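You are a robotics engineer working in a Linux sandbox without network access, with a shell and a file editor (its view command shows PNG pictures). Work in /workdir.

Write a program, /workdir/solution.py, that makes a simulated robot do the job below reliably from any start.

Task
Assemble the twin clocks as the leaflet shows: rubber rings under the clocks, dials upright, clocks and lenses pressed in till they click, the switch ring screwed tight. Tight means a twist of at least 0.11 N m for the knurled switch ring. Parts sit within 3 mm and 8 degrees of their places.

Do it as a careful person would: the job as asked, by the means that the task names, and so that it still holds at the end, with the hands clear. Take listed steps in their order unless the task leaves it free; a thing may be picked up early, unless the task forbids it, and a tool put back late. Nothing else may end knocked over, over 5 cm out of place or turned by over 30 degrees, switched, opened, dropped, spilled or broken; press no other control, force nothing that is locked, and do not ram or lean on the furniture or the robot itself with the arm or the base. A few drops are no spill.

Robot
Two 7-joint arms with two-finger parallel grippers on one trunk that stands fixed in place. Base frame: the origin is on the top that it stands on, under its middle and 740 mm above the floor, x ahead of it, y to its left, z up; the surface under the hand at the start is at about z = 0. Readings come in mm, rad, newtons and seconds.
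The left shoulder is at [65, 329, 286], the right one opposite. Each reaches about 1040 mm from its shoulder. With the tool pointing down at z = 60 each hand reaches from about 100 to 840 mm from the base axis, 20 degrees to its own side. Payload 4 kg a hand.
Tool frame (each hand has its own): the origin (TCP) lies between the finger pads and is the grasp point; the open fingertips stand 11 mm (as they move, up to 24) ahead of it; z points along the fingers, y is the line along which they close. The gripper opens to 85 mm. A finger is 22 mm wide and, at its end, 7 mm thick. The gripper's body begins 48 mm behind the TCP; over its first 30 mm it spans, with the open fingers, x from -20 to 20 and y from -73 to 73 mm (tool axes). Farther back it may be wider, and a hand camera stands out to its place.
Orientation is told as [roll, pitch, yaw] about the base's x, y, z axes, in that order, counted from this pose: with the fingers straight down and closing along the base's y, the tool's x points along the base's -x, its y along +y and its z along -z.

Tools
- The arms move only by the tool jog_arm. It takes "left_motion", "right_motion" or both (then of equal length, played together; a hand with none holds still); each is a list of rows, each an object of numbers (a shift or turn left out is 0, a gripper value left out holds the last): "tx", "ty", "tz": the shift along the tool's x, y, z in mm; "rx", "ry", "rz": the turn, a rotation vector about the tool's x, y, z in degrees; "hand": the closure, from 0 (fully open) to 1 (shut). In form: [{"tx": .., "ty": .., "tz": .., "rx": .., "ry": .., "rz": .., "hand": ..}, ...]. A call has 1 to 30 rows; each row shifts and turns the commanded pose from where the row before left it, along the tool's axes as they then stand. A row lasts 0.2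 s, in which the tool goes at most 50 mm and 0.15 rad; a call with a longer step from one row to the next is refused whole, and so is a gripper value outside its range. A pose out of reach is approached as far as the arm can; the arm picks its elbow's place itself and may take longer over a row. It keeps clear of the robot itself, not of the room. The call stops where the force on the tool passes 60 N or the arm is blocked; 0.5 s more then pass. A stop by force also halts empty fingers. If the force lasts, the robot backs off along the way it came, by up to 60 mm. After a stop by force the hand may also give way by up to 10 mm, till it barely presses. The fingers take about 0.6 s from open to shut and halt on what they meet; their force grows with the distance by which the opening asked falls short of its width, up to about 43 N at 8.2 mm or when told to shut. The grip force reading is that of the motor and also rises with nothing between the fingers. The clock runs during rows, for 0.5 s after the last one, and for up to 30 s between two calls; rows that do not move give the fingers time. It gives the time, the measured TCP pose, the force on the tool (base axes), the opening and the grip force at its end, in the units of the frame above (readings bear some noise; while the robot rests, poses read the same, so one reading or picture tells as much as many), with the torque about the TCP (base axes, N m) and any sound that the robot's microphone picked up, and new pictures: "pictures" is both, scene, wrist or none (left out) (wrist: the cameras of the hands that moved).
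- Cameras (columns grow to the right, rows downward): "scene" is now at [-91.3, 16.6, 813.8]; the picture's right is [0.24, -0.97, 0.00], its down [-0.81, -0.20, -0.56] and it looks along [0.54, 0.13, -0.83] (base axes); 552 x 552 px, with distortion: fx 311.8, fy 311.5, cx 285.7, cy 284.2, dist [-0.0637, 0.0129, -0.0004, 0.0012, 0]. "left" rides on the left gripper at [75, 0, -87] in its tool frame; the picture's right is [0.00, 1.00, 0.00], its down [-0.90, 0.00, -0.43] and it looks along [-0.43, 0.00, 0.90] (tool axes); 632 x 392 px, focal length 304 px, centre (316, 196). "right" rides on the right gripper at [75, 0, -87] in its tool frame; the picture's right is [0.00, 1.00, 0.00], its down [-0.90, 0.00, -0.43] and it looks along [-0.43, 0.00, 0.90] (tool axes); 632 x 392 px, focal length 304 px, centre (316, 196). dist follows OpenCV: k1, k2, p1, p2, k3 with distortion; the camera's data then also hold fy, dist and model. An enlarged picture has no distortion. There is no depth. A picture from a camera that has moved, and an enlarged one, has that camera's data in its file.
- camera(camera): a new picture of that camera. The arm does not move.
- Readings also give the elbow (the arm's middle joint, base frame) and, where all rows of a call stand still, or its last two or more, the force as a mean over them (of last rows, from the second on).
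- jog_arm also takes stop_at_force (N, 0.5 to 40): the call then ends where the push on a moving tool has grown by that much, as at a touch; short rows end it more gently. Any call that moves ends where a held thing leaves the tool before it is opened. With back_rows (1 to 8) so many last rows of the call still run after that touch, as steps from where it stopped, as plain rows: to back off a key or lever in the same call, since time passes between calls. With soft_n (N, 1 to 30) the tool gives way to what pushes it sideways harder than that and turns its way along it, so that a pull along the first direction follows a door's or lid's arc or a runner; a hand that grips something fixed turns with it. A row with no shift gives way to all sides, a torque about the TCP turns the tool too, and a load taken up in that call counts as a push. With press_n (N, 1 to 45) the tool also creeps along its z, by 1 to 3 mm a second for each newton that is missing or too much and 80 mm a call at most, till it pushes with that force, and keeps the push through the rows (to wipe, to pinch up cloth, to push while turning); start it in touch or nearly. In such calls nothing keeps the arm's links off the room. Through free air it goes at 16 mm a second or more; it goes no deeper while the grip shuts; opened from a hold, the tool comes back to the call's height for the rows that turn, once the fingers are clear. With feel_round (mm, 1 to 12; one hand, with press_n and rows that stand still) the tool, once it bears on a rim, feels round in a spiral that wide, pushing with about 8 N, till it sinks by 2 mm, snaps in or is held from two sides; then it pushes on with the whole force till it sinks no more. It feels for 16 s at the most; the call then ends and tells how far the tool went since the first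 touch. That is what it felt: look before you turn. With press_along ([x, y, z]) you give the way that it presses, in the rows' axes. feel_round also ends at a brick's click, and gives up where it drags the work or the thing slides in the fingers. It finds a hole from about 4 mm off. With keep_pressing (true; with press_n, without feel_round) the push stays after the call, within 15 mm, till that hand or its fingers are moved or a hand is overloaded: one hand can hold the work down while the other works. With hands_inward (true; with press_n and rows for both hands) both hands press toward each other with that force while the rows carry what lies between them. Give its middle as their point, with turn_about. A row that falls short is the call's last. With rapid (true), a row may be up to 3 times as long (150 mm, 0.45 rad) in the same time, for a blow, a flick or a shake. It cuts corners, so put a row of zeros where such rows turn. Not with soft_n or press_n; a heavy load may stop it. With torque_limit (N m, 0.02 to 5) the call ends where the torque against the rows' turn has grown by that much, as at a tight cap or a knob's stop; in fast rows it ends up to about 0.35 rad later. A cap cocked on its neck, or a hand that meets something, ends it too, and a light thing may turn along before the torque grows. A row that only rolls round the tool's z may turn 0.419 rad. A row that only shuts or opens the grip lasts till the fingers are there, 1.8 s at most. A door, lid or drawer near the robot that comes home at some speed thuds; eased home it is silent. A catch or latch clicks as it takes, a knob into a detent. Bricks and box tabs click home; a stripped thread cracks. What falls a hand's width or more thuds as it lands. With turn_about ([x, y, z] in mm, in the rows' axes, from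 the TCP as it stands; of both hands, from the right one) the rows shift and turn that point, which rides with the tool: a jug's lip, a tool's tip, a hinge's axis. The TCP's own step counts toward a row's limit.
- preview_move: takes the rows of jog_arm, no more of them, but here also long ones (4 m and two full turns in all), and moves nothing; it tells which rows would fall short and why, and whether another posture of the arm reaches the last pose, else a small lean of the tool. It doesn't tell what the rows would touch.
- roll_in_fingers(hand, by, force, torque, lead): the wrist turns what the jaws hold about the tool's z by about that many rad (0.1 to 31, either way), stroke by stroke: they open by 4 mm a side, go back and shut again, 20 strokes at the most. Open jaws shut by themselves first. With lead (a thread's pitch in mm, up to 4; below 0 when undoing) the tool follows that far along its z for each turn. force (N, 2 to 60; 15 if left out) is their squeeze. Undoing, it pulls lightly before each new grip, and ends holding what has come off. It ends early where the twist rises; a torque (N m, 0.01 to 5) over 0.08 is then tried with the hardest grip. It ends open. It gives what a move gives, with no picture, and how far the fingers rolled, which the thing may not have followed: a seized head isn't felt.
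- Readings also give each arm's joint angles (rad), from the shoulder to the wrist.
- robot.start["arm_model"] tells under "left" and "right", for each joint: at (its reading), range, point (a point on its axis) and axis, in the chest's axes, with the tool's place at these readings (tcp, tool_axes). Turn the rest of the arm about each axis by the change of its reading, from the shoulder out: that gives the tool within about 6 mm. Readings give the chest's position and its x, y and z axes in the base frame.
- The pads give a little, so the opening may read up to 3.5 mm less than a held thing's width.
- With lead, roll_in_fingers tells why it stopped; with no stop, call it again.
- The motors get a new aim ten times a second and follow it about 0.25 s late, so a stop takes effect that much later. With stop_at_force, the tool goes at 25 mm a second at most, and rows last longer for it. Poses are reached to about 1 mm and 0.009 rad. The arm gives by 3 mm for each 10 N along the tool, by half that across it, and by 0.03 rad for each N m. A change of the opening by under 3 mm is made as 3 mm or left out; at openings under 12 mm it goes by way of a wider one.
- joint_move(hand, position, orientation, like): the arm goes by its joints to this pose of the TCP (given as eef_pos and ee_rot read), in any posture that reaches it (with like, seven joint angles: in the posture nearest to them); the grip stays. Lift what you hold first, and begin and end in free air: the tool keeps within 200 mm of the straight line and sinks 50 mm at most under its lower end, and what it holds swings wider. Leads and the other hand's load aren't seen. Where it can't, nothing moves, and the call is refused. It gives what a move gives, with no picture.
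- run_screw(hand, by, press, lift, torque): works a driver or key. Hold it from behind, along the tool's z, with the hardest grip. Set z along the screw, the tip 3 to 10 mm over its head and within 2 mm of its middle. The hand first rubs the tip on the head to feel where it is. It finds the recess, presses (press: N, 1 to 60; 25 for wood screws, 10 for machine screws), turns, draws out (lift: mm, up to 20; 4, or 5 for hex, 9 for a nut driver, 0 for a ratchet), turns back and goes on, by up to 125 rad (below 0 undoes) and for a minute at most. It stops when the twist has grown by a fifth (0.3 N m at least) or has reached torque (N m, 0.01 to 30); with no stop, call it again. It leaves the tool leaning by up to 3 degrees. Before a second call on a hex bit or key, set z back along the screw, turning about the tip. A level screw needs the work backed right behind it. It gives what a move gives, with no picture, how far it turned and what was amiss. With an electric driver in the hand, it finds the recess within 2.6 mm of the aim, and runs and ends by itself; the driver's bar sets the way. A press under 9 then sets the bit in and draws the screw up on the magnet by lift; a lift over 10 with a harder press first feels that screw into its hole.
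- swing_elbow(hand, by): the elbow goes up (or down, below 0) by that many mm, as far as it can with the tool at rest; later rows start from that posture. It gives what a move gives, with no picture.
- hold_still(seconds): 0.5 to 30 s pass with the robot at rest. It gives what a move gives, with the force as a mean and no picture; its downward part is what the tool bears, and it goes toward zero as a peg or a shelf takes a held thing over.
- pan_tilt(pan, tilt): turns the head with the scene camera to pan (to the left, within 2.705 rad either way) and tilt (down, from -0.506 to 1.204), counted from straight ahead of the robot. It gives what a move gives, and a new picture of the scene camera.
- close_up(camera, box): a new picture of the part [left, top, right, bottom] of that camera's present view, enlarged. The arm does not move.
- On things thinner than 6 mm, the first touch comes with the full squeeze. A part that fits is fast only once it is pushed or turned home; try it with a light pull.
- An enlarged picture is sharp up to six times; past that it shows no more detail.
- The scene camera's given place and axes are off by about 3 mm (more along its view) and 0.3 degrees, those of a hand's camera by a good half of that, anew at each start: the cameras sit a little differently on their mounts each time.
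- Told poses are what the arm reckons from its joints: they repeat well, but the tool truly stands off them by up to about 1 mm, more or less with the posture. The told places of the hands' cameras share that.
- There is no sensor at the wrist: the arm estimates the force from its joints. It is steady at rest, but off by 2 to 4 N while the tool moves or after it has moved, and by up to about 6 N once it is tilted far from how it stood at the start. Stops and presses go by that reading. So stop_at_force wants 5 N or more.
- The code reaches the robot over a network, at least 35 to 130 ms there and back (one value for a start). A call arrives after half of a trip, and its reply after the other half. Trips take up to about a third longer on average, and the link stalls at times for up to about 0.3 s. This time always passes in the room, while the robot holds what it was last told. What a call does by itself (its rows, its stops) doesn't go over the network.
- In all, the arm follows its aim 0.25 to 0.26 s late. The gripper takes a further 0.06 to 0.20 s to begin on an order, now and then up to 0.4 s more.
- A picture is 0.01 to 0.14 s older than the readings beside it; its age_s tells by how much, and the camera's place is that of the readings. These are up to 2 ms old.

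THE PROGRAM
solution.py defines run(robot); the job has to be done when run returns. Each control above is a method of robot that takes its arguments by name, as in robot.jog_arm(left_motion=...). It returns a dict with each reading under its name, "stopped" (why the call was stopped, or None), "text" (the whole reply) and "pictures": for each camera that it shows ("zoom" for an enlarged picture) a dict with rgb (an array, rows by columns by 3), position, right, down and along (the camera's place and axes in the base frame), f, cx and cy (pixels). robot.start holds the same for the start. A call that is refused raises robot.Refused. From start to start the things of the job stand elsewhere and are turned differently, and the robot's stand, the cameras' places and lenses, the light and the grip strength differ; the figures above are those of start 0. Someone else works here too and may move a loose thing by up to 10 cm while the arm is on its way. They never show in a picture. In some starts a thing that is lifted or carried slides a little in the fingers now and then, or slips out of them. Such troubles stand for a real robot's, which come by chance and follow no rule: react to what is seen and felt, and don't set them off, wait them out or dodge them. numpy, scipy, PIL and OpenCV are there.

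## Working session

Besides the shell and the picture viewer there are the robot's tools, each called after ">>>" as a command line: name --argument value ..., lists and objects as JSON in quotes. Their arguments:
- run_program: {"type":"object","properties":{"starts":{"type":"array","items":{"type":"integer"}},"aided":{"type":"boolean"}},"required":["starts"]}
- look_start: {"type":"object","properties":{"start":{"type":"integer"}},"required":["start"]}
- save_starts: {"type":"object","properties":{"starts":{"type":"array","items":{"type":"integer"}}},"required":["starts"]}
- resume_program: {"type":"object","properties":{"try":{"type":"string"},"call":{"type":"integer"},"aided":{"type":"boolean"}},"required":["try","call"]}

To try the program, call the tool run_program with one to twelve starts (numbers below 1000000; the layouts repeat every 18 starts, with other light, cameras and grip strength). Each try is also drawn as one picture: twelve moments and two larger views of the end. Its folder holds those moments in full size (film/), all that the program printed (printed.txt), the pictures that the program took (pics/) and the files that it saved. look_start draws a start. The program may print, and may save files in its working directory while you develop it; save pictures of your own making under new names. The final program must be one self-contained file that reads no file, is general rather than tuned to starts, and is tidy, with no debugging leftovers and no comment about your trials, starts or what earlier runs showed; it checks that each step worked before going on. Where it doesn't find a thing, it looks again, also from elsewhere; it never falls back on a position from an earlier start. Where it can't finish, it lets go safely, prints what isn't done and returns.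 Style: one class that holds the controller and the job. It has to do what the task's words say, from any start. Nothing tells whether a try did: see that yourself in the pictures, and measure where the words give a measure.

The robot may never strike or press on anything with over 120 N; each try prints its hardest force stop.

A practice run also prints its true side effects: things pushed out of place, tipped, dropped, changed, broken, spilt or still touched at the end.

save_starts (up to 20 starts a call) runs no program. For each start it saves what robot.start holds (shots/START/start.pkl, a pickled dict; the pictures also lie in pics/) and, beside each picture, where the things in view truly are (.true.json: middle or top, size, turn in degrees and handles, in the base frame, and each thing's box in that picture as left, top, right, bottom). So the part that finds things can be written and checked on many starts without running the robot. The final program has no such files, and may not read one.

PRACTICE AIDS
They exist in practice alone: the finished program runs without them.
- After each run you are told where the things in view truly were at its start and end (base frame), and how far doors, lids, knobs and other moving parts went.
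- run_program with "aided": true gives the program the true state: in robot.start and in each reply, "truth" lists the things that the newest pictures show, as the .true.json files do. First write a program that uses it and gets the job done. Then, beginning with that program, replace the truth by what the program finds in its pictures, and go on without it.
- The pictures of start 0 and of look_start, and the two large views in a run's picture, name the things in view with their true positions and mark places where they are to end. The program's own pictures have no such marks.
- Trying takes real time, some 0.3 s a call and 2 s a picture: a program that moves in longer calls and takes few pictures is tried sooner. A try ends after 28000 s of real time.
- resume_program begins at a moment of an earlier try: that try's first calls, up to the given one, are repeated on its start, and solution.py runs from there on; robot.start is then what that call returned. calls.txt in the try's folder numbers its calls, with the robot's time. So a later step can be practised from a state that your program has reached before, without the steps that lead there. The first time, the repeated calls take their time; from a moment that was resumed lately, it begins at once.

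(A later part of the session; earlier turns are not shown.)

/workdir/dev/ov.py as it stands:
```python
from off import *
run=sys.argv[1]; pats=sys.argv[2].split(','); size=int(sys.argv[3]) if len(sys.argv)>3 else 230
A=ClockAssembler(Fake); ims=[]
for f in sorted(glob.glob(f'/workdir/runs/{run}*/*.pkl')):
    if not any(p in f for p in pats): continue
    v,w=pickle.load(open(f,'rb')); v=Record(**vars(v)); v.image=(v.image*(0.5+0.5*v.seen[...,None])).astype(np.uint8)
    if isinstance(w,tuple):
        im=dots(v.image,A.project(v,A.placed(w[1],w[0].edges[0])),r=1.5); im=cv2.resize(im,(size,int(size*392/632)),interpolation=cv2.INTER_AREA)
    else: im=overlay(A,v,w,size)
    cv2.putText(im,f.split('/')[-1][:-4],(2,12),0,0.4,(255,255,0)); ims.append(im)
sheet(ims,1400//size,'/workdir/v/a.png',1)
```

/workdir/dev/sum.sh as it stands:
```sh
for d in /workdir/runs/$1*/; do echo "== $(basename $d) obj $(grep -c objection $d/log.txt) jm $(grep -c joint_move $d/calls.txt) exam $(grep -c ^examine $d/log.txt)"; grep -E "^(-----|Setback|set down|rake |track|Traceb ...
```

>>> run_program --starts '[500,502,503,505,507,508,509,511,512,513,514,517]'

```text
start 500: the program ran to its end; ended at 507 s after 310 calls; force stops 0; side effects: none; picture: runs/036_start500/film.png
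truly, at the start (base frame, mm): clock housing middle [269.0, 50.0, 59.0], turned -90.0 degrees; rubber mounting ring middle [278.0, 297.0, 24.0], turned -8.0 degrees; rubber mounting ring middle [311.0, 193.0, 24.0], turned -90.0 degrees; green lamp lens middle [169.0, 211.0, 30.0], turned 70.0 degrees; orange lamp lens middle [211.0, 195.0, 30.0], turned -90.0 degrees; blue lamp lens middle [187.0, 291.0, 30.0], turned 26.0 degrees; black speedometer middle [316.0, -175.0, 42.0], turned -70.0 degrees; white rev counter middle [316.0, -95.0, 42.0], turned -115.0 degrees; knurled switch ring middle [216.0, -130.0, 23.0], turned -90.0 degrees; clocks leaflet middle [527.0, -56.0, 133.0], turned -82.0 degrees; clock parts board middle [271.0, 50.0, 13.0], turned -90.0 degrees; water tub middle [466.0, 550.0, 28.0], turned -90.0 degrees; yellow duster middle [309.0, -493.0, 22.0], its own corners [[368.0, -470.0, 5.0], [415.0, -534.0, 17.0], [259.0, -435.0, 43.0], [304.0, -403.0, 1.0]], 20% lying open
truly, at the end (base frame, mm): clock housing middle [269.0, 50.0, 59.0], turned -90.0 degrees; rubber mounting ring middle [319.0, 100.0, 100.0], turned -39.0 degrees; rubber mounting ring middle [319.0, 0.0, 100.0], turned -90.0 degrees; green lamp lens middle [253.0, 86.0, 79.0], turned -20.0 degrees; orange lamp lens middle [253.0, 50.0, 79.0], turned -180.0 degrees; blue lamp lens middle [253.0, 14.0, 79.0], turned 24.0 degrees; black speedometer middle [319.0, 100.0, 95.0], turned -90.0 degrees; white rev counter middle [319.0, 0.0, 95.0], turned -90.0 degrees; knurled switch ring middle [202.0, 50.0, 91.0], turned -91.0 degrees; yellow duster middle [309.0, -493.0, 22.0], its own corners [[368.0, -470.0, 5.0], [415.0, -534.0, 17.0], [259.0, -435.0, 43.0], [304.0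, -403.0, 1.0]], 20% lying open; water tub middle [466.0, 550.0, 28.0], turned -90.0 degrees
The twin clocks are assembled.

start 502: the program ran to its end; ended at 953 s after 662 calls; force stops 0; side effects: none; picture: runs/036_start502/film.png
truly, at the start (base frame, mm): clock housing middle [319.0, 50.0, 59.0], turned -90.0 degrees; rubber mounting ring middle [422.0, 280.0, 24.0], turned 111.0 degrees; rubber mounting ring middle [361.0, 193.0, 24.0], turned -90.0 degrees; green lamp lens middle [261.0, 240.0, 30.0], turned -90.0 degrees; orange lamp lens middle [261.0, 195.0, 30.0], turned -90.0 degrees; blue lamp lens middle [200.0, 250.0, 12.0], turned -90.0 degrees; black speedometer middle [366.0, -175.0, 42.0], turned -70.0 degrees; white rev counter middle [366.0, -95.0, 42.0], turned -115.0 degrees; knurled switch ring middle [266.0, -130.0, 23.0], turned -90.0 degrees; clocks leaflet middle [586.0, 97.0, 133.0], turned -89.0 degrees; clock parts board middle [321.0, 50.0, 13.0], turned -90.0 degrees; yellow duster middle [359.0, -493.0, 22.0], its own corners [[418.0, -470.0, 5.0], [465.0, -534.0, 17.0], [309.0, -435.0, 43.0], [354.0, -403.0, 1.0]], 20% lying open
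truly, at the end (base frame, mm): clock housing middle [319.0, 51.0, 59.0], turned -90.0 degrees; rubber mounting ring middle [370.0, 100.0, 100.0], turned 160.0 degrees; rubber mounting ring middle [369.0, 1.0, 100.0], turned -92.0 degrees; green lamp lens middle [303.0, 87.0, 79.0], turned 134.0 degrees; orange lamp lens middle [303.0, 51.0, 79.0], turned 180.0 degrees; blue lamp lens middle [303.0, 15.0, 79.0], turned -74.0 degrees; black speedometer middle [369.0, 101.0, 95.0], turned -90.0 degrees; white rev counter middle [369.0, 1.0, 95.0], turned -90.0 degrees; knurled switch ring middle [252.0, 51.0, 91.0], turned -66.0 degrees; yellow duster middle [358.0, -493.0, 22.0], its own corners [[424.0, -470.0, 1.0], [465.0, -534.0, 17.0], [308.0, -434.0, 43.0], [354.0, -403.0, 1.0]], 21% lying open; water tub middle [516.0, 550.0, 28.0], turned -90.0 degrees
The twin clocks are assembled.

start 503: the program ran to its end; ended at 613 s after 476 calls; force stops 0; side effects: none; picture: runs/036_start503/film.png
truly, at the start (base frame, mm): clock housing middle [315.0, 134.0, 59.0], turned -87.0 degrees; rubber mounting ring middle [346.0, 371.0, 24.0], turned -87.0 degrees; rubber mounting ring middle [425.0, 293.0, 21.0], turned 24.0 degrees; green lamp lens middle [275.0, 323.0, 30.0], turned -140.0 degrees; orange lamp lens middle [291.0, 278.0, 30.0], turned -177.0 degrees; black speedometer middle [373.0, -89.0, 42.0], turned -67.0 degrees; white rev counter middle [369.0, -9.0, 42.0], turned -112.0 degrees; knurled switch ring middle [271.0, -48.0, 23.0], turned -87.0 degrees; clocks leaflet middle [580.0, 193.0, 133.0], turned -89.0 degrees; water tub middle [516.0, 650.0, 28.0], turned -90.0 degrees; clock parts board middle [317.0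, 134.0, 13.0], turned -87.0 degrees; yellow duster middle [359.0, -393.0, 22.0], its own corners [[418.0, -370.0, 5.0], [465.0, -434.0, 17.0], [309.0, -335.0, 43.0], [354.0, -303.0, 1.0]], 20% lying open
truly, at the end (base frame, mm): clock housing middle [315.0, 134.0, 59.0], turned -87.0 degrees; rubber mounting ring middle [363.0, 186.0, 100.0], turned -87.0 degrees; rubber mounting ring middle [368.0, 87.0, 100.0], turned 75.0 degrees; green lamp lens middle [298.0, 170.0, 79.0], turned 160.0 degrees; orange lamp lens middle [299.0, 134.0, 79.0], turned 94.0 degrees; blue lamp lens middle [301.0, 98.0, 79.0], turned 17.0 degrees; black speedometer middle [363.0, 187.0, 95.0], turned -87.0 degrees; white rev counter middle [367.0, 87.0, 95.0], turned -86.0 degrees; knurled switch ring middle [248.0, 131.0, 91.0], turned -116.0 degrees; yellow duster middle [359.0, -393.0, 22.0], its own corners [[418.0, -370.0, 5.0], [465.0, -434.0, 17.0], [309.0, -335.0, 43.0], [354.0, -303.0, 1.0]], 20% lying open; water tub middle [516.0, 650.0, 28.0], turned -90.0 degrees; clocks leaflet middle [580.0, 193.0, 133.0], turned -89.0 degrees
The twin clocks are assembled.

start 505: the program ran to its end; ended at 518 s after 368 calls; force stops 0; side effects: none; picture: runs/036_start505/film.png
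truly, at the start (base frame, mm): clock housing middle [319.0, 50.0, 59.0], turned -90.0 degrees; rubber mounting ring middle [317.0, 300.0, 24.0], turned -7.0 degrees; rubber mounting ring middle [405.0, 210.0, 24.0], turned 53.0 degrees; green lamp lens middle [261.0, 240.0, 30.0], turned -90.0 degrees; orange lamp lens middle [330.0, 212.0, 30.0], turned 90.0 degrees; blue lamp lens middle [175.0, 286.0, 12.0], turned -112.0 degrees; black speedometer middle [371.0, -194.0, 42.0], turned 28.0 degrees; white rev counter middle [366.0, -95.0, 42.0], turned -115.0 degrees; knurled switch ring middle [266.0, -130.0, 23.0], turned -90.0 degrees; clocks leaflet middle [592.0, 95.0, 133.0], turned -91.0 degrees; clock parts board middle [321.0, 50.0, 13.0], turned -90.0 degrees
truly, at the end (base frame, mm): clock housing middle [319.0, 50.0, 59.0], turned -90.0 degrees; rubber mounting ring middle [369.0, 100.0, 100.0], turned -37.0 degrees; rubber mounting ring middle [369.0, 0.0, 100.0], turned -34.0 degrees; green lamp lens middle [303.0, 86.0, 79.0], turned -177.0 degrees; orange lamp lens middle [303.0, 50.0, 79.0], turned -2.0 degrees; blue lamp lens middle [303.0, 14.0, 79.0], turned -112.0 degrees; black speedometer middle [369.0, 100.0, 95.0], turned -90.0 degrees; white rev counter middle [369.0, 0.0, 95.0], turned -90.0 degrees; knurled switch ring middle [252.0, 50.0, 91.0], turned -89.0 degrees; yellow duster middle [359.0, -493.0, 22.0], its own corners [[418.0, -470.0, 5.0], [465.0, -534.0, 17.0], [309.0, -435.0, 43.0], [354.0, -403.0, 1.0]], 20% lying open; water tub middle [516.0, 550.0, 28.0], turned -90.0 degrees
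The twin clocks are assembled.

start 507: the program ran to its end; ended at 501 s after 356 calls; force stops 0; side effects: none; picture: runs/036_start507/film.png
truly, at the start (base frame, mm): clock housing middle [319.0, 150.0, 59.0], turned -90.0 degrees; rubber mounting ring middle [361.0, 385.0, 24.0], turned -90.0 degrees; rubber mounting ring middle [361.0, 293.0, 24.0], turned -90.0 degrees; orange lamp lens middle [295.0, 329.0, 30.0], turned 93.0 degrees; blue lamp lens middle [214.0, 387.0, 30.0], turned 89.0 degrees; black speedometer middle [394.0, -95.0, 42.0], turned -53.0 degrees; white rev counter middle [413.0, 6.0, 42.0], turned 3.0 degrees; knurled switch ring middle [266.0, -30.0, 23.0], turned -90.0 degrees; clock parts board middle [321.0, 150.0, 13.0], turned -90.0 degrees; clocks leaflet middle [574.0, 182.0, 133.0], turned -90.0 degrees
truly, at the end (base frame, mm): clock housing middle [319.0, 150.0, 59.0], turned -90.0 degrees; rubber mounting ring middle [369.0, 200.0, 100.0], turned -91.0 degrees; rubber mounting ring middle [369.0, 100.0, 100.0], turned -146.0 degrees; green lamp lens middle [303.0, 186.0, 79.0], turned -179.0 degrees; orange lamp lens middle [303.0, 150.0, 79.0], turned 93.0 degrees; blue lamp lens middle [303.0, 114.0, 79.0], turned 148.0 degrees; black speedometer middle [369.0, 200.0, 95.0], turned -90.0 degrees; white rev counter middle [369.0, 100.0, 95.0], turned -90.0 degrees; knurled switch ring middle [252.0, 150.0, 91.0], turned -118.0 degrees; yellow duster middle [359.0, -393.0, 22.0], its own corners [[418.0, -370.0, 5.0], [465.0, -434.0, 17.0], [309.0, -335.0, 43.0], [354.0, -303.0, 1.0]], 20% lying open; water tub middle [516.0, 650.0, 28.0], turned -90.0 degrees; clock parts board middle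 [321.0, 150.0, 13.0], turned -90.0 degrees; clocks leaflet middle [574.0, 182.0, 133.0], turned -90.0 degrees
The twin clocks are assembled.

start 508: the program ran to its end; ended at 492 s after 336 calls; force stops 0; side effects: none; picture: runs/036_start508/film.png
truly, at the start (base frame, mm): clock housing middle [319.0, 0.0, 59.0], turned -90.0 degrees; rubber mounting ring middle [399.0, 237.0, 24.0], turned 86.0 degrees; rubber mounting ring middle [361.0, 143.0, 24.0], turned -90.0 degrees; green lamp lens middle [300.0, 169.0, 30.0], turned -172.0 degrees; orange lamp lens middle [216.0, 192.0, 30.0], turned 150.0 degrees; blue lamp lens middle [261.0, 235.0, 30.0], turned -90.0 degrees; black speedometer middle [343.0, -250.0, 42.0], turned 154.0 degrees; white rev counter middle [366.0, -145.0, 42.0], turned -115.0 degrees; knurled switch ring middle [266.0, -180.0, 23.0], turned -90.0 degrees; clocks leaflet middle [564.0, -71.0, 133.0], turned -86.0 degrees; clock parts board middle [321.0, 0.0, 13.0], turned -90.0 degrees
truly, at the end (base frame, mm): clock housing middle [319.0, 0.0, 59.0], turned -90.0 degrees; rubber mounting ring middle [369.0, 50.0, 100.0], turned 86.0 degrees; rubber mounting ring middle [369.0, -50.0, 100.0], turned -91.0 degrees; green lamp lens middle [303.0, 36.0, 79.0], turned 98.0 degrees; orange lamp lens middle [303.0, 0.0, 79.0], turned 60.0 degrees; blue lamp lens middle [303.0, -36.0, 79.0], turned -87.0 degrees; black speedometer middle [369.0, 50.0, 95.0], turned -90.0 degrees; white rev counter middle [369.0, -50.0, 95.0], turned -90.0 degrees; knurled switch ring middle [252.0, 0.0, 91.0], turned -57.0 degrees; yellow duster middle [359.0, -543.0, 22.0], its own corners [[418.0, -520.0, 5.0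], [465.0, -584.0, 17.0], [309.0, -485.0, 43.0], [354.0, -453.0, 1.0]], 20% lying open; water tub middle [516.0, 500.0, 28.0], turned -90.0 degrees
The twin clocks are assembled.

start 509: the program ran to its end; ended at 467 s after 311 calls; force stops 0; side effects: none; picture: runs/036_start509/film.png
truly, at the start (base frame, mm): clock housing middle [319.0, 50.0, 59.0], turned -90.0 degrees; rubber mounting ring middle [381.0, 292.0, 24.0], turned -78.0 degrees; rubber mounting ring middle [361.0, 193.0, 24.0], turned -90.0 degrees; green lamp lens middle [216.0, 229.0, 30.0], turned 87.0 degrees; orange lamp lens middle [289.0, 195.0, 30.0], turned -173.0 degrees; blue lamp lens middle [261.0, 285.0, 30.0], turned -90.0 degrees; black speedometer middle [348.0, -189.0, 42.0], turned -102.0 degrees; white rev counter middle [428.0, -112.0, 42.0], turned -13.0 degrees; knurled switch ring middle [266.0, -130.0, 23.0], turned -90.0 degrees; clocks leaflet middle [589.0, 55.0, 133.0], turned -93.0 degrees; clock parts board middle [321.0, 50.0, 13.0], turned -90.0 degrees
truly, at the end (base frame, mm): clock housing middle [319.0, 50.0, 59.0], turned -90.0 degrees; rubber mounting ring middle [369.0, 101.0, 100.0], turned -77.0 degrees; rubber mounting ring middle [370.0, 0.0, 100.0], turned -90.0 degrees; green lamp lens middle [303.0, 86.0, 79.0], turned -47.0 degrees; orange lamp lens middle [303.0, 50.0, 79.0], turned 96.0 degrees; blue lamp lens middle [303.0, 14.0, 79.0], turned -90.0 degrees; black speedometer middle [369.0, 100.0, 95.0], turned -89.0 degrees; white rev counter middle [369.0, 0.0, 95.0], turned -90.0 degrees; knurled switch ring middle [252.0, 50.0, 91.0], turned -60.0 degrees; yellow duster middle [359.0, -493.0, 22.0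], its own corners [[418.0, -470.0, 5.0], [465.0, -534.0, 17.0], [309.0, -435.0, 43.0], [354.0, -403.0, 1.0]], 20% lying open; water tub middle [516.0, 550.0, 28.0], turned -90.0 degrees
The twin clocks are assembled.

start 511: the program ran to its end; ended at 613 s after 423 calls; force stops 0; side effects: none; picture: runs/036_start511/film.png
truly, at the start (base frame, mm): clock housing middle [319.0, 100.0, 59.0], turned -90.0 degrees; rubber mounting ring middle [425.0, 341.0, 24.0], turned 117.0 degrees; rubber mounting ring middle [361.0, 243.0, 24.0], turned -90.0 degrees; green lamp lens middle [309.0, 344.0, 30.0], turned -165.0 degrees; orange lamp lens middle [296.0, 303.0, 30.0], turned 44.0 degrees; blue lamp lens middle [199.0, 301.0, 12.0], turned -140.0 degrees; black speedometer middle [309.0, -148.0, 42.0], turned 80.0 degrees; white rev counter middle [464.0, -44.0, 30.0], turned 160.0 degrees; knurled switch ring middle [266.0, -80.0, 23.0], turned -90.0 degrees; clocks leaflet middle [586.0, 104.0, 133.0], turned -89.0 degrees; clock parts board middle [321.0, 100.0, 13.0], turned -90.0 degrees; water tub middle [516.0, 600.0, 28.0], turned -90.0 degrees
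truly, at the end (base frame, mm): clock housing middle [319.0, 100.0, 59.0], turned -90.0 degrees; rubber mounting ring middle [369.0, 51.0, 100.0], turned 89.0 degrees; rubber mounting ring middle [369.0, 150.0, 100.0], turned -89.0 degrees; green lamp lens middle [303.0, 136.0, 79.0], turned -135.0 degrees; orange lamp lens middle [303.0, 100.0, 79.0], turned 15.0 degrees; blue lamp lens middle [303.0, 64.0, 79.0], turned -40.0 degrees; black speedometer middle [369.0, 151.0, 95.0], turned -90.0 degrees; white rev counter middle [369.0, 51.0, 95.0], turned -89.0 degrees; knurled switch ring middle [252.0, 100.0, 91.0], turned -60.0 degrees; yellow duster middle [359.0, -443.0, 22.0], its own corners [[418.0, -420.0, 5.0], [465.0, -484.0, 17.0], [309.0, -385.0, 43.0], [354.0, -353.0, 1.0]], 20% lying open; water tub middle [516.0, 600.0, 28.0], turned -90.0 degrees
The twin clocks are assembled.

start 512: the program ran to its end; ended at 542 s after 379 calls; force stops 0; side effects: none; picture: runs/036_start512/film.png
truly, at the start (base frame, mm): clock housing middle [267.0, 62.0, 59.0], turned -85.0 degrees; rubber mounting ring middle [255.0, 310.0, 24.0], turned -40.0 degrees; rubber mounting ring middle [370.0, 245.0, 21.0], turned 9.0 degrees; green lamp lens middle [261.0, 226.0, 30.0], turned 154.0 degrees; orange lamp lens middle [135.0, 194.0, 12.0], turned -130.0 degrees; blue lamp lens middle [149.0, 258.0, 30.0], turned -58.0 degrees; black speedometer middle [306.0, -187.0, 42.0], turned 23.0 degrees; white rev counter middle [326.0, -79.0, 42.0], turned -110.0 degrees; knurled switch ring middle [229.0, -122.0, 23.0], turned -85.0 degrees; clocks leaflet middle [537.0, 73.0, 133.0], turned -85.0 degrees; clock parts board middle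 [269.0, 62.0, 13.0], turned -85.0 degrees
truly, at the end (base frame, mm): clock housing middle [267.0, 62.0, 59.0], turned -85.0 degrees; rubber mounting ring middle [313.0, 116.0, 100.0], turned 18.0 degrees; rubber mounting ring middle [322.0, 17.0, 100.0], turned -44.0 degrees; green lamp lens middle [249.0, 97.0, 79.0], turned 65.0 degrees; orange lamp lens middle [252.0, 61.0, 79.0], turned -125.0 degrees; blue lamp lens middle [254.0, 25.0, 79.0], turned -59.0 degrees; black speedometer middle [313.0, 116.0, 95.0], turned -85.0 degrees; white rev counter middle [321.0, 17.0, 95.0], turned -85.0 degrees; knurled switch ring middle [201.0, 57.0, 91.0], turned -55.0 degrees; yellow duster middle [309.0, -443.0, 22.0], its own corners [[368.0, -420.0, 5.0], [415.0, -484.0, 17.0], [259.0, -385.0, 43.0], [304.0, -353.0, 1.0]], 20% lying open; water tub middle [466.0, 600.0, 28.0], turned -90.0 degrees
The twin clocks are assembled.

start 513: the program ran to its end; ended at 567 s after 454 calls; force stops 0; side effects: none; picture: runs/036_start513/film.png
truly, at the start (base frame, mm): clock housing middle [269.0, 150.0, 59.0], turned -90.0 degrees; rubber mounting ring middle [311.0, 385.0, 24.0], turned -90.0 degrees; rubber mounting ring middle [311.0, 293.0, 24.0], turned -90.0 degrees; green lamp lens middle [185.0, 342.0, 30.0], turned -169.0 degrees; orange lamp lens middle [211.0, 295.0, 30.0], turned -90.0 degrees; blue lamp lens middle [211.0, 385.0, 30.0], turned -90.0 degrees; black speedometer middle [316.0, -75.0, 42.0], turned -70.0 degrees; white rev counter middle [409.0, 10.0, 31.0], turned -180.0 degrees; knurled switch ring middle [216.0, -30.0, 23.0], turned -90.0 degrees; clocks leaflet middle [549.0, 163.0, 133.0], turned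 -96.0 degrees; clock parts board middle [271.0, 150.0, 13.0], turned -90.0 degrees; water tub middle [466.0, 650.0, 28.0], turned -90.0 degrees
truly, at the end (base frame, mm): clock housing middle [269.0, 151.0, 59.0], turned -90.0 degrees; rubber mounting ring middle [319.0, 201.0, 100.0], turned -88.0 degrees; rubber mounting ring middle [318.0, 101.0, 100.0], turned -90.0 degrees; green lamp lens middle [253.0, 187.0, 79.0], turned -169.0 degrees; orange lamp lens middle [253.0, 151.0, 79.0], turned 178.0 degrees; blue lamp lens middle [253.0, 115.0, 79.0], turned -94.0 degrees; black speedometer middle [319.0, 200.0, 95.0], turned -90.0 degrees; white rev counter middle [319.0, 100.0, 95.0], turned -90.0 degrees; knurled switch ring middle [202.0, 151.0, 91.0], turned -115.0 degrees; water tub middle [466.0, 650.0, 28.0], turned -90.0 degrees; yellow duster middle [309.0, -393.0, 22.0], its own corners [[368.0, -370.0, 5.0], [415.0, -434.0, 17.0], [259.0, -335.0, 43.0], [304.0, -303.0, 1.0]], 20% lying open; clock parts board middle [271.0, 150.0, 13.0], turned -90.0 degrees; clocks leaflet middle [549.0, 163.0, 133.0], turned -96.0 degrees
The twin clocks are assembled.

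start 514: the program ran to its end; ended at 491 s after 328 calls; force stops 0; side effects: none; picture: runs/036_start514/film.png
truly, at the start (base frame, mm): clock housing middle [269.0, 0.0, 59.0], turned -90.0 degrees; rubber mounting ring middle [335.0, 246.0, 24.0], turned -84.0 degrees; rubber mounting ring middle [370.0, 154.0, 24.0], turned -42.0 degrees; green lamp lens middle [211.0, 190.0, 30.0], turned -90.0 degrees; orange lamp lens middle [253.0, 185.0, 30.0], turned -151.0 degrees; blue lamp lens middle [139.0, 237.0, 12.0], turned 73.0 degrees; black speedometer middle [316.0, -225.0, 42.0], turned -70.0 degrees; white rev counter middle [316.0, -145.0, 42.0], turned -115.0 degrees; knurled switch ring middle [216.0, -180.0, 23.0], turned -90.0 degrees; clocks leaflet middle [531.0, 28.0, 133.0], turned -92.0 degrees; clock parts board middle [271.0, 0.0, 13.0], turned -90.0 degrees
truly, at the end (base frame, mm): clock housing middle [269.0, 0.0, 59.0], turned -90.0 degrees; rubber mounting ring middle [319.0, 51.0, 100.0], turned -54.0 degrees; rubber mounting ring middle [319.0, -50.0, 100.0], turned -42.0 degrees; green lamp lens middle [253.0, 36.0, 79.0], turned -180.0 degrees; orange lamp lens middle [253.0, 0.0, 79.0], turned 118.0 degrees; blue lamp lens middle [253.0, -36.0, 79.0], turned 73.0 degrees; black speedometer middle [319.0, 50.0, 95.0], turned -90.0 degrees; white rev counter middle [319.0, -50.0, 95.0], turned -90.0 degrees; knurled switch ring middle [202.0, 0.0, 91.0], turned -90.0 degrees; yellow duster middle [309.0, -543.0, 22.0], its own corners [[368.0, -520.0, 5.0], [415.0, -584.0, 17.0], [259.0, -485.0, 43.0], [304.0, -453.0, 1.0]], 20% lying open; water tub middle [466.0, 500.0, 28.0], turned -90.0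 degrees
The twin clocks are assembled.

start 517: the program ran to its end; ended at 469 s after 312 calls; force stops 0; side effects: none; picture: runs/036_start517/film.png
truly, at the start (base frame, mm): clock housing middle [319.0, 50.0, 59.0], turned -90.0 degrees; rubber mounting ring middle [361.0, 285.0, 24.0], turned -90.0 degrees; rubber mounting ring middle [441.0, 259.0, 19.0], turned 97.0 degrees; green lamp lens middle [298.0, 252.0, 30.0], turned 151.0 degrees; orange lamp lens middle [215.0, 241.0, 30.0], turned 46.0 degrees; blue lamp lens middle [261.0, 285.0, 30.0], turned -90.0 degrees; black speedometer middle [312.0, -199.0, 42.0], turned -129.0 degrees; white rev counter middle [366.0, -95.0, 42.0], turned -115.0 degrees; knurled switch ring middle [266.0, -130.0, 23.0], turned -90.0 degrees; clock parts board middle [321.0, 50.0, 13.0], turned -90.0 degrees; clocks leaflet middle [598.0, 73.0, 133.0], turned -91.0 degrees
truly, at the end (base frame, mm): clock housing middle [319.0, 50.0, 59.0], turned -90.0 degrees; rubber mounting ring middle [370.0, 100.0, 100.0], turned -90.0 degrees; rubber mounting ring middle [369.0, 0.0, 100.0], turned -129.0 degrees; green lamp lens middle [303.0, 86.0, 79.0], turned 60.0 degrees; orange lamp lens middle [303.0, 50.0, 79.0], turned -43.0 degrees; blue lamp lens middle [303.0, 14.0, 79.0], turned -121.0 degrees; black speedometer middle [369.0, 100.0, 95.0], turned -90.0 degrees; white rev counter middle [369.0, 0.0, 95.0], turned -90.0 degrees; knurled switch ring middle [252.0, 50.0, 91.0], turned -64.0 degrees; yellow duster middle [359.0, -493.0, 22.0], its own corners [[418.0, -470.0, 5.0], [465.0, -534.0, 17.0], [309.0, -435.0, 43.0], [354.0, -403.0, 1.0]], 20% lying open; water tub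 middle [516.0, 550.0, 28.0], turned -90.0 degrees
The twin clocks are assembled.
```

```bash
cd /workdir; sh dev/sum.sh 036 130
```

```text
== 036_start500 obj 1 jm 0 exam 8
[green 43] [orange 87] [blue 133] [switch 181] [rubber 316] [rubber 377] [black 421] [white 464] 
== 036_start502 obj 1 jm 3 exam 26
[green 41] [orange 81] [blue 122] [switch 168] 
   Setback: the left: row 4 (left hand): the held thing left the tool;  [switch 199] [rubber 338] 
   Setback: the rubber ring under the black clock does not go in  [rubber 377] [rubber 392] [black 434] 
   Setback: the black clock is not home  [black 500] 
   Setback: the black clock lies where no hand can get at it  [black 516] 
   Setback: the black clock lies where no hand can get at it  [black 533] 
   Setback: the black clock lies where no hand can get at it  [black 550] 
   Setback: the black clock lies where no hand can get at it  [black 569] 
   Setback: the black clock lies where no hand can get at it  [black 585] 
   Setback: the black clock lies where no hand can get at it  [black 603] 
   Setback: the rubber ring under the black clock is gone  [rubber 673] 
   set down at [ 381.21 -177.75   74.  ] tool z [ 0. -0. -1.] axis [0. 0. 1.] [rubber 694] 
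   Setback: the right: row 5 (right hand): the held thing left the tool;  [rubber 764] [black 867] [white 909] 
== 036_start503 obj 69 jm 1 exam 12
[green 46] [orange 86] [blue 129] 
   set down at [ 257.3  -116.11   49.1 ] tool z [-0.43  0.25 -0.87] axis [0. 0. 1.] [blue 181] 
   set down at [262.52   6.81  54.5 ] tool z [ 0. -0. -1.] axis [ 0. -0.  1.] [blue 217] [switch 261] [rubber 395] [rubber 431] 
   set down at [370.88 347.14  45.22] tool z [-0.14  0.08 -0.99] axis [ 0. -0.  1.] [rubber 477] [black 512] [white 558] 
== 036_start505 obj 29 jm 1 exam 9
[green 40] [orange 79] [blue 131] [switch 184] [rubber 322] [rubber 362] [black 411] 
   Setback: the right: row 1 (right hand): the held thing left the tool;  [black 437] [white 474] 
== 036_start507 obj 20 jm 0 exam 9
[green 49] [orange 86] [blue 127] 
   set down at [292.07 -96.69  50.7 ] tool z [-0.24  0.24 -0.94] axis [ 0. -0.  1.] [blue 168] [switch 204] [rubber 336] [rubber 372] [black 409] [white 449] 
== 036_start508 obj 0 jm 0 exam 9
[green 42] [orange 82] [blue 124] [switch 165] 
   set down at [ 246.63 -245.76   44.  ] tool z [-0. -0. -1.] axis [-0. -0.  1.] [switch 204] [rubber 338] [rubber 374] [black 413] [white 452] 
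== 036_start509 obj 0 jm 0 exam 8
[green 42] [orange 81] [blue 125] [switch 168] [rubber 303] [rubber 339] [black 379] [white 425] 
== 036_start511 obj 6 jm 0 exam 12
[green 47] [orange 80] [blue 120] 
   Setback: the fingers did not close on the blue lens  [blue 150] 
   set down at [334.89 346.09  46.5 ] tool z [ 0.02 -0.66 -0.75] axis [0. 1. 0.] [blue 206] 
   set down at [367.78 -46.53  45.31] tool z [-0.55 -0.31 -0.77] axis [0. 0. 1.] [blue 246] [switch 283] [rubber 416] [rubber 451] [black 484] [white 529] 
   set down at [329.35 -66.92  63.64] tool z [ 0.66 -0.38 -0.65] axis [ 0. -0.  1.] [white 568] 
== 036_start512 obj 11 jm 0 exam 11
[green 43] [orange 80] [blue 120] [switch 172] [rubber 306] 
   Setback: the fingers did not close on the rubber ring  [rubber 336] [rubber 373] 
   set down at [203.95 -91.33  45.35] tool z [ 0.16  0.09 -0.98] axis [ 0. -0.  1.] [rubber 423] [black 460] [white 502] 
== 036_start513 obj 81 jm 1 exam 10
[green 47] [orange 89] [blue 132] 
   set down at [285.96  10.41  56.1 ] tool z [-0.09  0.33 -0.94] axis [ 0. -0.  1.] [blue 173] [switch 211] [rubber 342] [rubber 377] [black 421] [white 464] 
   set down at [293.31 -72.06  67.46] tool z [ 0.52 -0.52 -0.67] axis [ 0. -0.  1.] [white 521] 
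== 036_start514 obj 0 jm 0 exam 9
[green 42] [orange 80] [blue 125] [switch 168] [rubber 303] 
   Setback: the fingers did not close on the rubber ring  [rubber 329] [rubber 367] [black 406] [white 446] 
== 036_start517 obj 1 jm 0 exam 8
[green 41] [orange 80] [blue 123] [switch 165] [rubber 298] [rubber 342] [black 387] [white 430] 
```

```bash
cd /workdir && awk '/^----- rubber.* 338/{p=1} /^----- white/{p=0} p' runs/036_start502/log.txt | cut -c1-230 | grep -v "^survey" | head -150
```

```text
----- rubber ring under the black clock 338.6
examine rubber ring [423.03 282.18  23.  ] -> [422.56 280.65  23.5 ] [-0.  0.  1.] [0.88 0.5  0.85 0.53]
options 30 ['l0.0', 'l0.0', 'l0.0', 'l0.0']
grasp left [ 0.   27.   24.72] [ 0.  0. -1.] tool z [ 0. -0. -1.] x [ 0.52 -0.86  0.  ] 23.7 0.0
confirm [-0.37 -0.    0.  ] [0.79 0.51] 0.0
closed 6.8 28.6 [1.5, 0.3, 0.1]
width 6.8
sight seat [-0.81  0.4  -0.31] 0.85
width 6.8
in hand [-0.16 -1.52 -2.5 ] [0.45 0.24] lower [-0.03  0.01  1.45] 0.45
   askew [-4.91  1.43  3.72] 7.99 0.64
width 6.8
enter foot 98.22 95.0 [ -0.74   0.23 121.01] [-0.8, -1.8, 5.5] []
press 10 {'feel_round': 4} [392.7 115.8 128.6] [ -0.23  -0.11 121.01] [0.2, 1.4, 1.7] ['the left tool went since the first touch: [1.3, 1.9, 2.5]', 'stopped in row 10 (left hand): the held thing left the tool; the commanded pose i
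felt foot 100.75
Setback: the rubber ring under the black clock does not go in 
recover width 0.0 [392.6 115.3 128.6] []
----- rubber ring under the black clock 377.6
track [ 0.78 -0.04  0.01] 0.73 [ 0.78 -0.05  0.01] 0.73
examine rubber ring [368.81 100.83 100.  ] -> [366.    99.32 101.5 ] [0. 0. 1.] [0.67 0.46 0.63 0.32]
sits? rubber ring under the black clock [0.18 0.83 1.07] 1.97 [0.58 0.19 0.57 0.14]
----- rubber ring under the white clock 392.4
track [ 0.74 -0.01  0.01] 0.71 [ 0.74 -0.01  0.01] 0.71
examine rubber ring [360.85 194.71  23.  ] -> [361.37 193.98  23.5 ] [-0.  0.  1.] [0.86 0.42 0.91 0.4 ]
options 30 ['r0.0', 'r0.0', 'r0.0', 'r0.0']
grasp right [ 0.   27.   24.72] [ 0.  0. -1.] tool z [ 0. -0. -1.] x [-0.44  0.9  -0.  ] 23.7 0.0
confirm [-0.2  -0.06  0.  ] [0.82 0.39] 0.0
closed 7.1 29.2 [-0.7, -2.1, 2.6]
width 7.1
sight seat [ 0.66 -0.3   0.35] 0.89
width 7.1
in hand [-0.09 -0.16 -1.73] [0.48 0.29] lower [-0.13 -0.07 -1.35] 0.76
   askew [-0.09 -0.16 -1.73] 0.73 0.77
width 7.1
enter foot 95.28 95.0 [ -1.09  -0.11 -63.77] [-1.0, -1.5, 2.3] []
press 8 {} [345.7  -9.9 124.8] [ -1.09  -0.11 -63.71] [-1.8, -3.2, 9.1] []
pressed foot 95.18 94.5
sits? rubber ring under the white clock [ 0.1   0.09 -0.19] 0.4 [0.86 0.13 0.83 0.24]
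----- black clock 434.6
track [0.35 0.35 0.  ] 0.67 [0.35 0.35 0.  ] 0.66
examine black clock [ 375.84 -171.47   53.  ] -> [ 366.72 -174.04   42.  ] [0. 0. 1.] [0.82 0.45 0.71 0.44]
dial 155.18 0.62 black clock
options 30 ['r0.1', 'r0.2', 'l0.3', 'l0.3']
grasp right [ 0.    0.   31.59] [ 0.  0. -1.] tool z [-0. -0. -1.] x [ 0.83 -0.55 -0.  ] 73 0.07
confirm [-0.39  0.   -0.  ] [0.73 0.45] 0.06
closed 55.9 28.8 [-0.9, -1.5, 2.6]
width 55.9
sight seat [-0.33 -0.11  0.04] 0.82
beneath [[0.51 0.26]]
width 55.9
in hand [-0.57 -0.11  0.39] [0.65 0.52] lower [-0.15 -0.12  0.01] 1.15
   askew [-0.57 -0.11  0.39] 0.14 1.17
needle in hand 0.13 0.99
width 55.9
   touch [-0.15  0.47 17.71] [-1.0, -0.6, 0.5] stopped in row 6 (right hand): the force on the tool changed by as much as was asked; the commanded pose now lies on the row's line, as far along as t
   touch [-0.35  0.57 17.51] [-1.2, -1.1, 2.2] stopped in row 4 (right hand): the force on the tool changed by as much as was asked; the commanded pose now lies on the row's line, as far along as t
enter foot 103.02 85.5 [  0.     0.4  126.62] [-1.2, -1.1, 2.2] ["stopped in row 4 (right hand): the force on the tool changed by as much as was asked; the commanded pose now lies on the row's line, as far along as the tool got"]
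press 10 {'feel_round': 4} [363.1  95.  156.1] [ -3.44  -0.06 129.6 ] [1.1, 2.3, 6.9] ['the right tool went since the first touch: [-5.2, -6.6, -2.8]']
felt foot 100.38
width 55.9
in hand [ 0.32 -0.19 -1.6 ] [0.49 0.46] lower [-0.02 -0.14  1.12] 0.98
   askew [-2.65 -0.09  0.56] 7.5 1.07
needle in hand 1.01 1.09
square 2.98
press 28 {} [364.1  95.3 147. ] [ -3.38   0.17 126.62] [0.4, -1.4, 24.0] []
pressed foot 92.88 71.0
   touch [-0.39 -0.37 26.61] [-0.1, -2.0, 2.4] stopped in row 1 (right hand): the force on the tool changed by as much as was asked; the commanded pose now lies on the row's line, as far along as t
   touch [-0.99 -0.37 25.21] [-1.2, -1.1, 1.9] stopped in row 6 (right hand): the force on the tool changed by as much as was asked; the commanded pose now lies on the row's line, as far along as t
   touch [-0.59 -0.47 24.51] [-2.0, -1.2, 1.8] stopped in row 5 (right hand): the force on the tool changed by as much as was asked; the commanded pose now lies on the row's line, as far along as t
press 34 {} [365.8 101.2 159.9] [  0.97   0.   126.97] [-8.1, -7.2, 32.5] []
Setback: the black clock is not home 
----- black clock 500.6
track [0.76 0.59 0.  ] 0.61 [0.74 0.61 0.  ] 0.6
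examine black clock [368.79 100.77  95.  ] -> [368.77 104.    94.09] [-0.05 -0.03 -1.  ] [0.37 0.35 0.53 0.41 0.4  0.49]
options 0 []
options 0 []
options 0 []
options 0 []
options 0 []
Setback: the black clock lies where no hand can get at it 
----- black clock 516.4
track [0.79 0.58 0.  ] 0.61 [0.79 0.58 0.  ] 0.6
examine black clock [368.79 100.77  95.  ] -> [371.77  99.83  91.14] [-0.06 -0.04 -1.  ] [0.33 0.31 0.38 0.41 0.38 0.49]
options 0 []
options 0 []
options 0 []
options 0 []
options 0 []
Setback: the black clock lies where no hand can get at it 
----- black clock 533.0
track [0.72 0.57 0.  ] 0.6 [0.74 0.57 0.  ] 0.59
examine black clock [368.79 100.77  95.  ] -> [368.25 104.16  94.5 ] [-0.07 -0.02 -1.  ] [0.34 0.36 0.49 0.39 0.38 0.49]
options 0 []
options 0 []
options 0 []
options 0 []
options 0 []
Setback: the black clock lies where no hand can get at it 
----- black clock 550.8
track [0.72 0.55 0.  ] 0.59 [0.75 0.55 0.  ] 0.6
examine black clock [368.79 100.77  95.  ] -> [368.57 103.4  100.  ] [-0.05 -0.02 -1.  ] [0.38 0.35 0.46 0.4  0.33 0.52]
options 0 []
options 0 []
options 0 []
options 0 []
options 0 []
Setback: the black clock lies where no hand can get at it 
----- black clock 569.0
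track [0.77 0.58 0.  ] 0.6 [0.78 0.59 0.  ] 0.6
examine black clock [368.79 100.77  95.  ] -> [368.49 102.28 102.7 ] [-0.08 -0.01 -1.  ] [0.4  0.32 0.45 0.41 0.37 0.52]
options 0 []
options 0 []
options 0 []
options 0 []
options 0 []
Setback: the black clock lies where no hand can get at it 
----- black clock 585.0
track [0.72 0.56 0.  ] 0.61 [0.73 0.55 0.  ] 0.6
examine black clock [368.79 100.77  95.  ] -> [368.49 100.75  98.79] [-0.09  0.04 -0.99] [0.37 0.34 0.44 0.43 0.42 0.53]
options 0 []
options 0 []
options 0 []
options 0 []
options 0 []
Setback: the black clock lies where no hand can get at it 
----- black clock 603.2
track [0.74 0.52 0.  ] 0.61 [0.73 0.55 0.  ] 0.6
examine black clock [368.79 100.77  95.  ] -> [368.26 101.09  89.78] [-0.05  0.01 -1.  ] [0.3  0.33 0.44 0.42 0.38 0.47]
examine black clock [315.03 -85.32  53.  ] -> [308.03 -77.59  42.  ] [-0. -0.  1.] [0.69 0.51 0.67 0.51]
dial 107.27 0.71 white clock
track [0.68 0.55 0.  ] 0.61 [0.7  0.55 0.  ] 0.6
unfold left [-1.653, 0.253, -1.033, 1.936, 0.243, 1.086, 2.44]
examine black clock [371.96  84.78 135.  ] -> [364.72  98.27 122.33] [-0.25 -0.19  0.95] [0.81 0.34 0.67 0.22 0.65 0.42]
options 30 ['r0.1', 'r0.1', 'r0.1', 'r0.1']
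grasp right [ 0.    0.   31.59] [ 0.  0. -1.] tool z [ 0.25  0.19 -0.95] x [-0.9   0.42 -0.16] 73 0.08
confirm [-0.23  0.09 -0.01] [0.67 0.46] 0.01
closed 55.6 28.9 [-0.8, -1.2, 1.0]
width 55.6
track [0.4  0.43 0.  ] 0.6 [ 2.29  1.35 -0.01] 0.42
sight seat [0.4  0.43 0.09] 0.6
beneath [[ 0.67 -0.59]]
Setback: the rubber ring under the black clock is gone 
recover width 55.6 [413.7  80.3 183.7] []
----- rubber ring under the black clock 673.6
      HEARD right 30 [] [ 381.3 -522.2  181.7] ['heard: thud'] thud
width 55.6
in hand [-0.18  0.01 -0.2 ] [0.64 0.41] lower [-0.14  0.   -0.26] 1.05
   askew [-0.18  0.01 -0.2 ] 0.25 1.05
set down at [ 381.21 -177.75   74.  ] tool z [ 0. -0. -1.] axis [0. 0. 1.]
width 55.6
```

```bash
cd /workdir/dev && python at.py 036_start502 360 530 330 all; ls ../runs/036_start502/*.pkl | tr '\n' ' ' | sed 's#../runs/036_start502/##g'
```

```text
(2970, 1320, 3)
001_confirm.pkl 002_seat.pkl 003_inhand.pkl 004_inspect.pkl 005_inspect.pkl 006_confirm.pkl 007_seat.pkl 008_inhand.pkl 009_inspect.pkl 010_inspect.pkl 011_confirm.pkl 012_seat.pkl 013_inhand.pkl 014_inspect.pkl 015_inspect.pkl 016_confirm.pkl 017_confirm.pkl 018_seat.pkl 019_inhand.pkl 020_inspect.pkl 021_inspect.pkl 022_confirm.pkl 023_seat.pkl 024_inhand.pkl 025_inspect.pkl 026_inspect.pkl 027_confirm.pkl 028_seat.pkl 029_inhand.pkl 030_inspect.pkl 031_inspect.pkl 032_confirm.pkl 033_seat.pkl 034_inhand.pkl 035_inhand.pkl 036_confirm.pkl 037_seat.pkl 038_inhand.pkl 039_confirm.pkl 040_confirm.pkl 041_seat.pkl 042_inhand.pkl 043_inspect.pkl 044_inspect.pkl 045_confirm.pkl 046_seat.pkl 047_inhand.pkl 048_inhand.pkl 049_inspect.pkl 050_inspect.pkl 051_confirm.pkl 052_seat.pkl 053_inhand.pkl 054_inhand.pkl 055_inspect.pkl 056_inspect.pkl 
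```

```bash
cd /workdir/dev && python ov.py 036_start502 024_,025_,026_,029_,030_,031_,033_,034_,035_,036_c,037_,038_,039_,040_,042_,043_ 340; awk '/^----- rubber.* 673/{p=1} /^----- white/{p=0} p' ../runs/036_start502/log.txt | cut -c1-200 | grep -v "^survey" | tail -n +7 | head -60
```

```text
width 55.6
landed [0.29 0.25 0.1 ]
----- rubber ring under the black clock 694.6
examine rubber ring [368.79 100.77 100.  ] -> [368.95 101.05  93.7 ] [ 0.2  -0.01  0.98] [ 0.55 -0.6   0.74 -0.59]
examine rubber ring [ 395.87 -181.64   33.  ] -> [ 381.26 -178.98   61.79] [ 0.11 -0.27  0.96] [ 0.42  0.24  0.36  0.26  0.49 -0.41]
unfold left [-1.635, 0.25, -1.016, 1.936, 0.237, 1.084, 2.438]
examine rubber ring [ 520.48 -387.01    5.  ] -> [ 519.91 -388.63    5.5 ] [-0.  0.  1.] [0.83 0.55 0.87 0.53]
options 24 ['r0.0', 'r0.0', 'r0.0', 'r0.0']
grasp right [ 0.   27.   24.72] [ 0.  0. -1.] tool z [ 0. -0. -1.] x [-0.23  0.97 -0.  ] 23.7 0.0
confirm [0.54 0.08 0.  ] [0.84 0.5 ] 0.04
closed 7.1 28.9 [-1.1, -0.7, 1.1]
Setback: the right arm was stopped on its way: stopped in row 5 (right hand): the held thing left the tool; the commanded pose is now the measured one 
recover width 0.0 [ 494.2 -394.   127.6] []
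----- rubber ring under the black clock 764.5
examine rubber ring [ 520.42 -387.78    5.5 ] -> [ 538.71 -408.49   27.2 ] [0.32 0.02 0.95] [ 0.01 -0.43  0.   -0.36]
examine rubber ring [ 395.86 -181.64   33.  ] -> [ 383.68 -179.02   62.28] [ 0.12 -0.29  0.95] [ 0.38  0.01  0.33  0.31  0.5  -0.36]
unfold left [-1.639, 0.248, -1.012, 1.937, 0.23, 1.084, 2.45]
   objection right [ 491. -406.  116.] [ 0.  0. -1.] [-0.42 -0.91 -0.  ] right hand would fall short: row 16, 17 (row 16: joint 6, 7 at its end (1 is at the shoulder); short by 1.0 mm and 0.07 rad; an
examine rubber ring [ 433.1  -424.86    5.  ] -> [ 428.09 -420.42   12.28] [-0.04  0.23  0.97] [0.88 0.49 0.88 0.46 0.88 0.48]
options 24 ['r0.1', 'r0.1', 'r0.1', 'r0.1']
grasp right [ 0.   27.   24.72] [ 0.  0. -1.] tool z [ 0.04 -0.23 -0.97] x [ 0.64 -0.74  0.2 ] 23.7 0.07
confirm [-0.02 -0.01  0.02] [0.9  0.48] 0.07
closed 6.8 28.6 [0.4, -1.3, 2.2]
width 6.8
sight seat [ 0.41  0.22 -0.09] 0.88
width 6.8
in hand [-0.33 -0.31  0.63] [0.5 0.3] lower [-0.11 -0.07  1.26] 0.77
   askew [-2.26  0.05  4.25] 1.59 0.81
width 6.8
enter foot 97.7 95.0 [ -0.52   0.69 130.29] [-3.4, -3.2, 8.2] []
press 10 {'feel_round': 4} [387.7 117.5 124.2] [ -1.2    0.97 128.11] [10.4, -7.0, 8.5] ['the right tool went since the first touch: [-1.7, -0.7, -4.1]']
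felt foot 93.28
press 8 {} [387.7 117.8 124.2] [ -1.09   1.09 128.11] [10.5, -7.0, 7.3] []
pressed foot 93.33 94.5
sits? rubber ring under the black clock [-0.58  0.28 -0.48] 1.08 [0.9  0.52 0.82 0.37]
----- black clock 867.1
track [0.4  0.39 0.  ] 0.79 [0.4  0.38 0.  ] 0.8
examine black clock [ 387.09 -184.89   53.  ] -> [ 382.11 -177.98   42.  ] [ 0. -0.  1.] [0.79 0.46 0.67 0.37]
dial 86.36 0.89 black clock
options 30 ['r0.1', 'r0.3', 'l0.3', 'l0.3']
grasp right [ 0.    0.   31.59] [ 0.  0. -1.] tool z [-0.  0. -1.] x [-0.35  0.94  0.  ] 73 0.12
confirm [-0.12  0.04 -0.  ] [0.73 0.46] 0.06
closed 55.9 28.7 [-0.1, -1.6, 1.3]
width 55.9
track [-0.04 -0.05 -0.  ] 0.67 [ 2.22  0.79 -0.02] 0.39
sight seat [-0.04 -0.05 -0.06] 0.67
beneath [[0.74 0.32]]
width 55.9
in hand [-0.53  0.14  0.23] [0.62 0.47] lower [-0.26  0.04  0.06] 1.09
   askew [-0.54  0.17  0.29] 0.3 1.09
needle in hand 0.23 1.31
width 55.9
enter foot 85.57 85.5 [  0.17  -0.17 -20.4 ] [-0.3, -1.3, -0.4] []
width 55.9
in hand [0.36 0.1  0.28] [0.61 0.49] lower [ 0.03 -0.06  0.61] 1.09
   askew [0.52 0.06 0.12] 0.65 1.1
needle in hand 0.54 1.35
square 0.46
      HEARD right 10 ['press_n', 'press_along'] [368.9 101.  124.2] ['heard: snap'] snap
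press 28 {} [368.9 101.  124.2] [  0.23  -0.52 -20.51] [-6.9, -7.6, 25.5] ['heard: snap']
```

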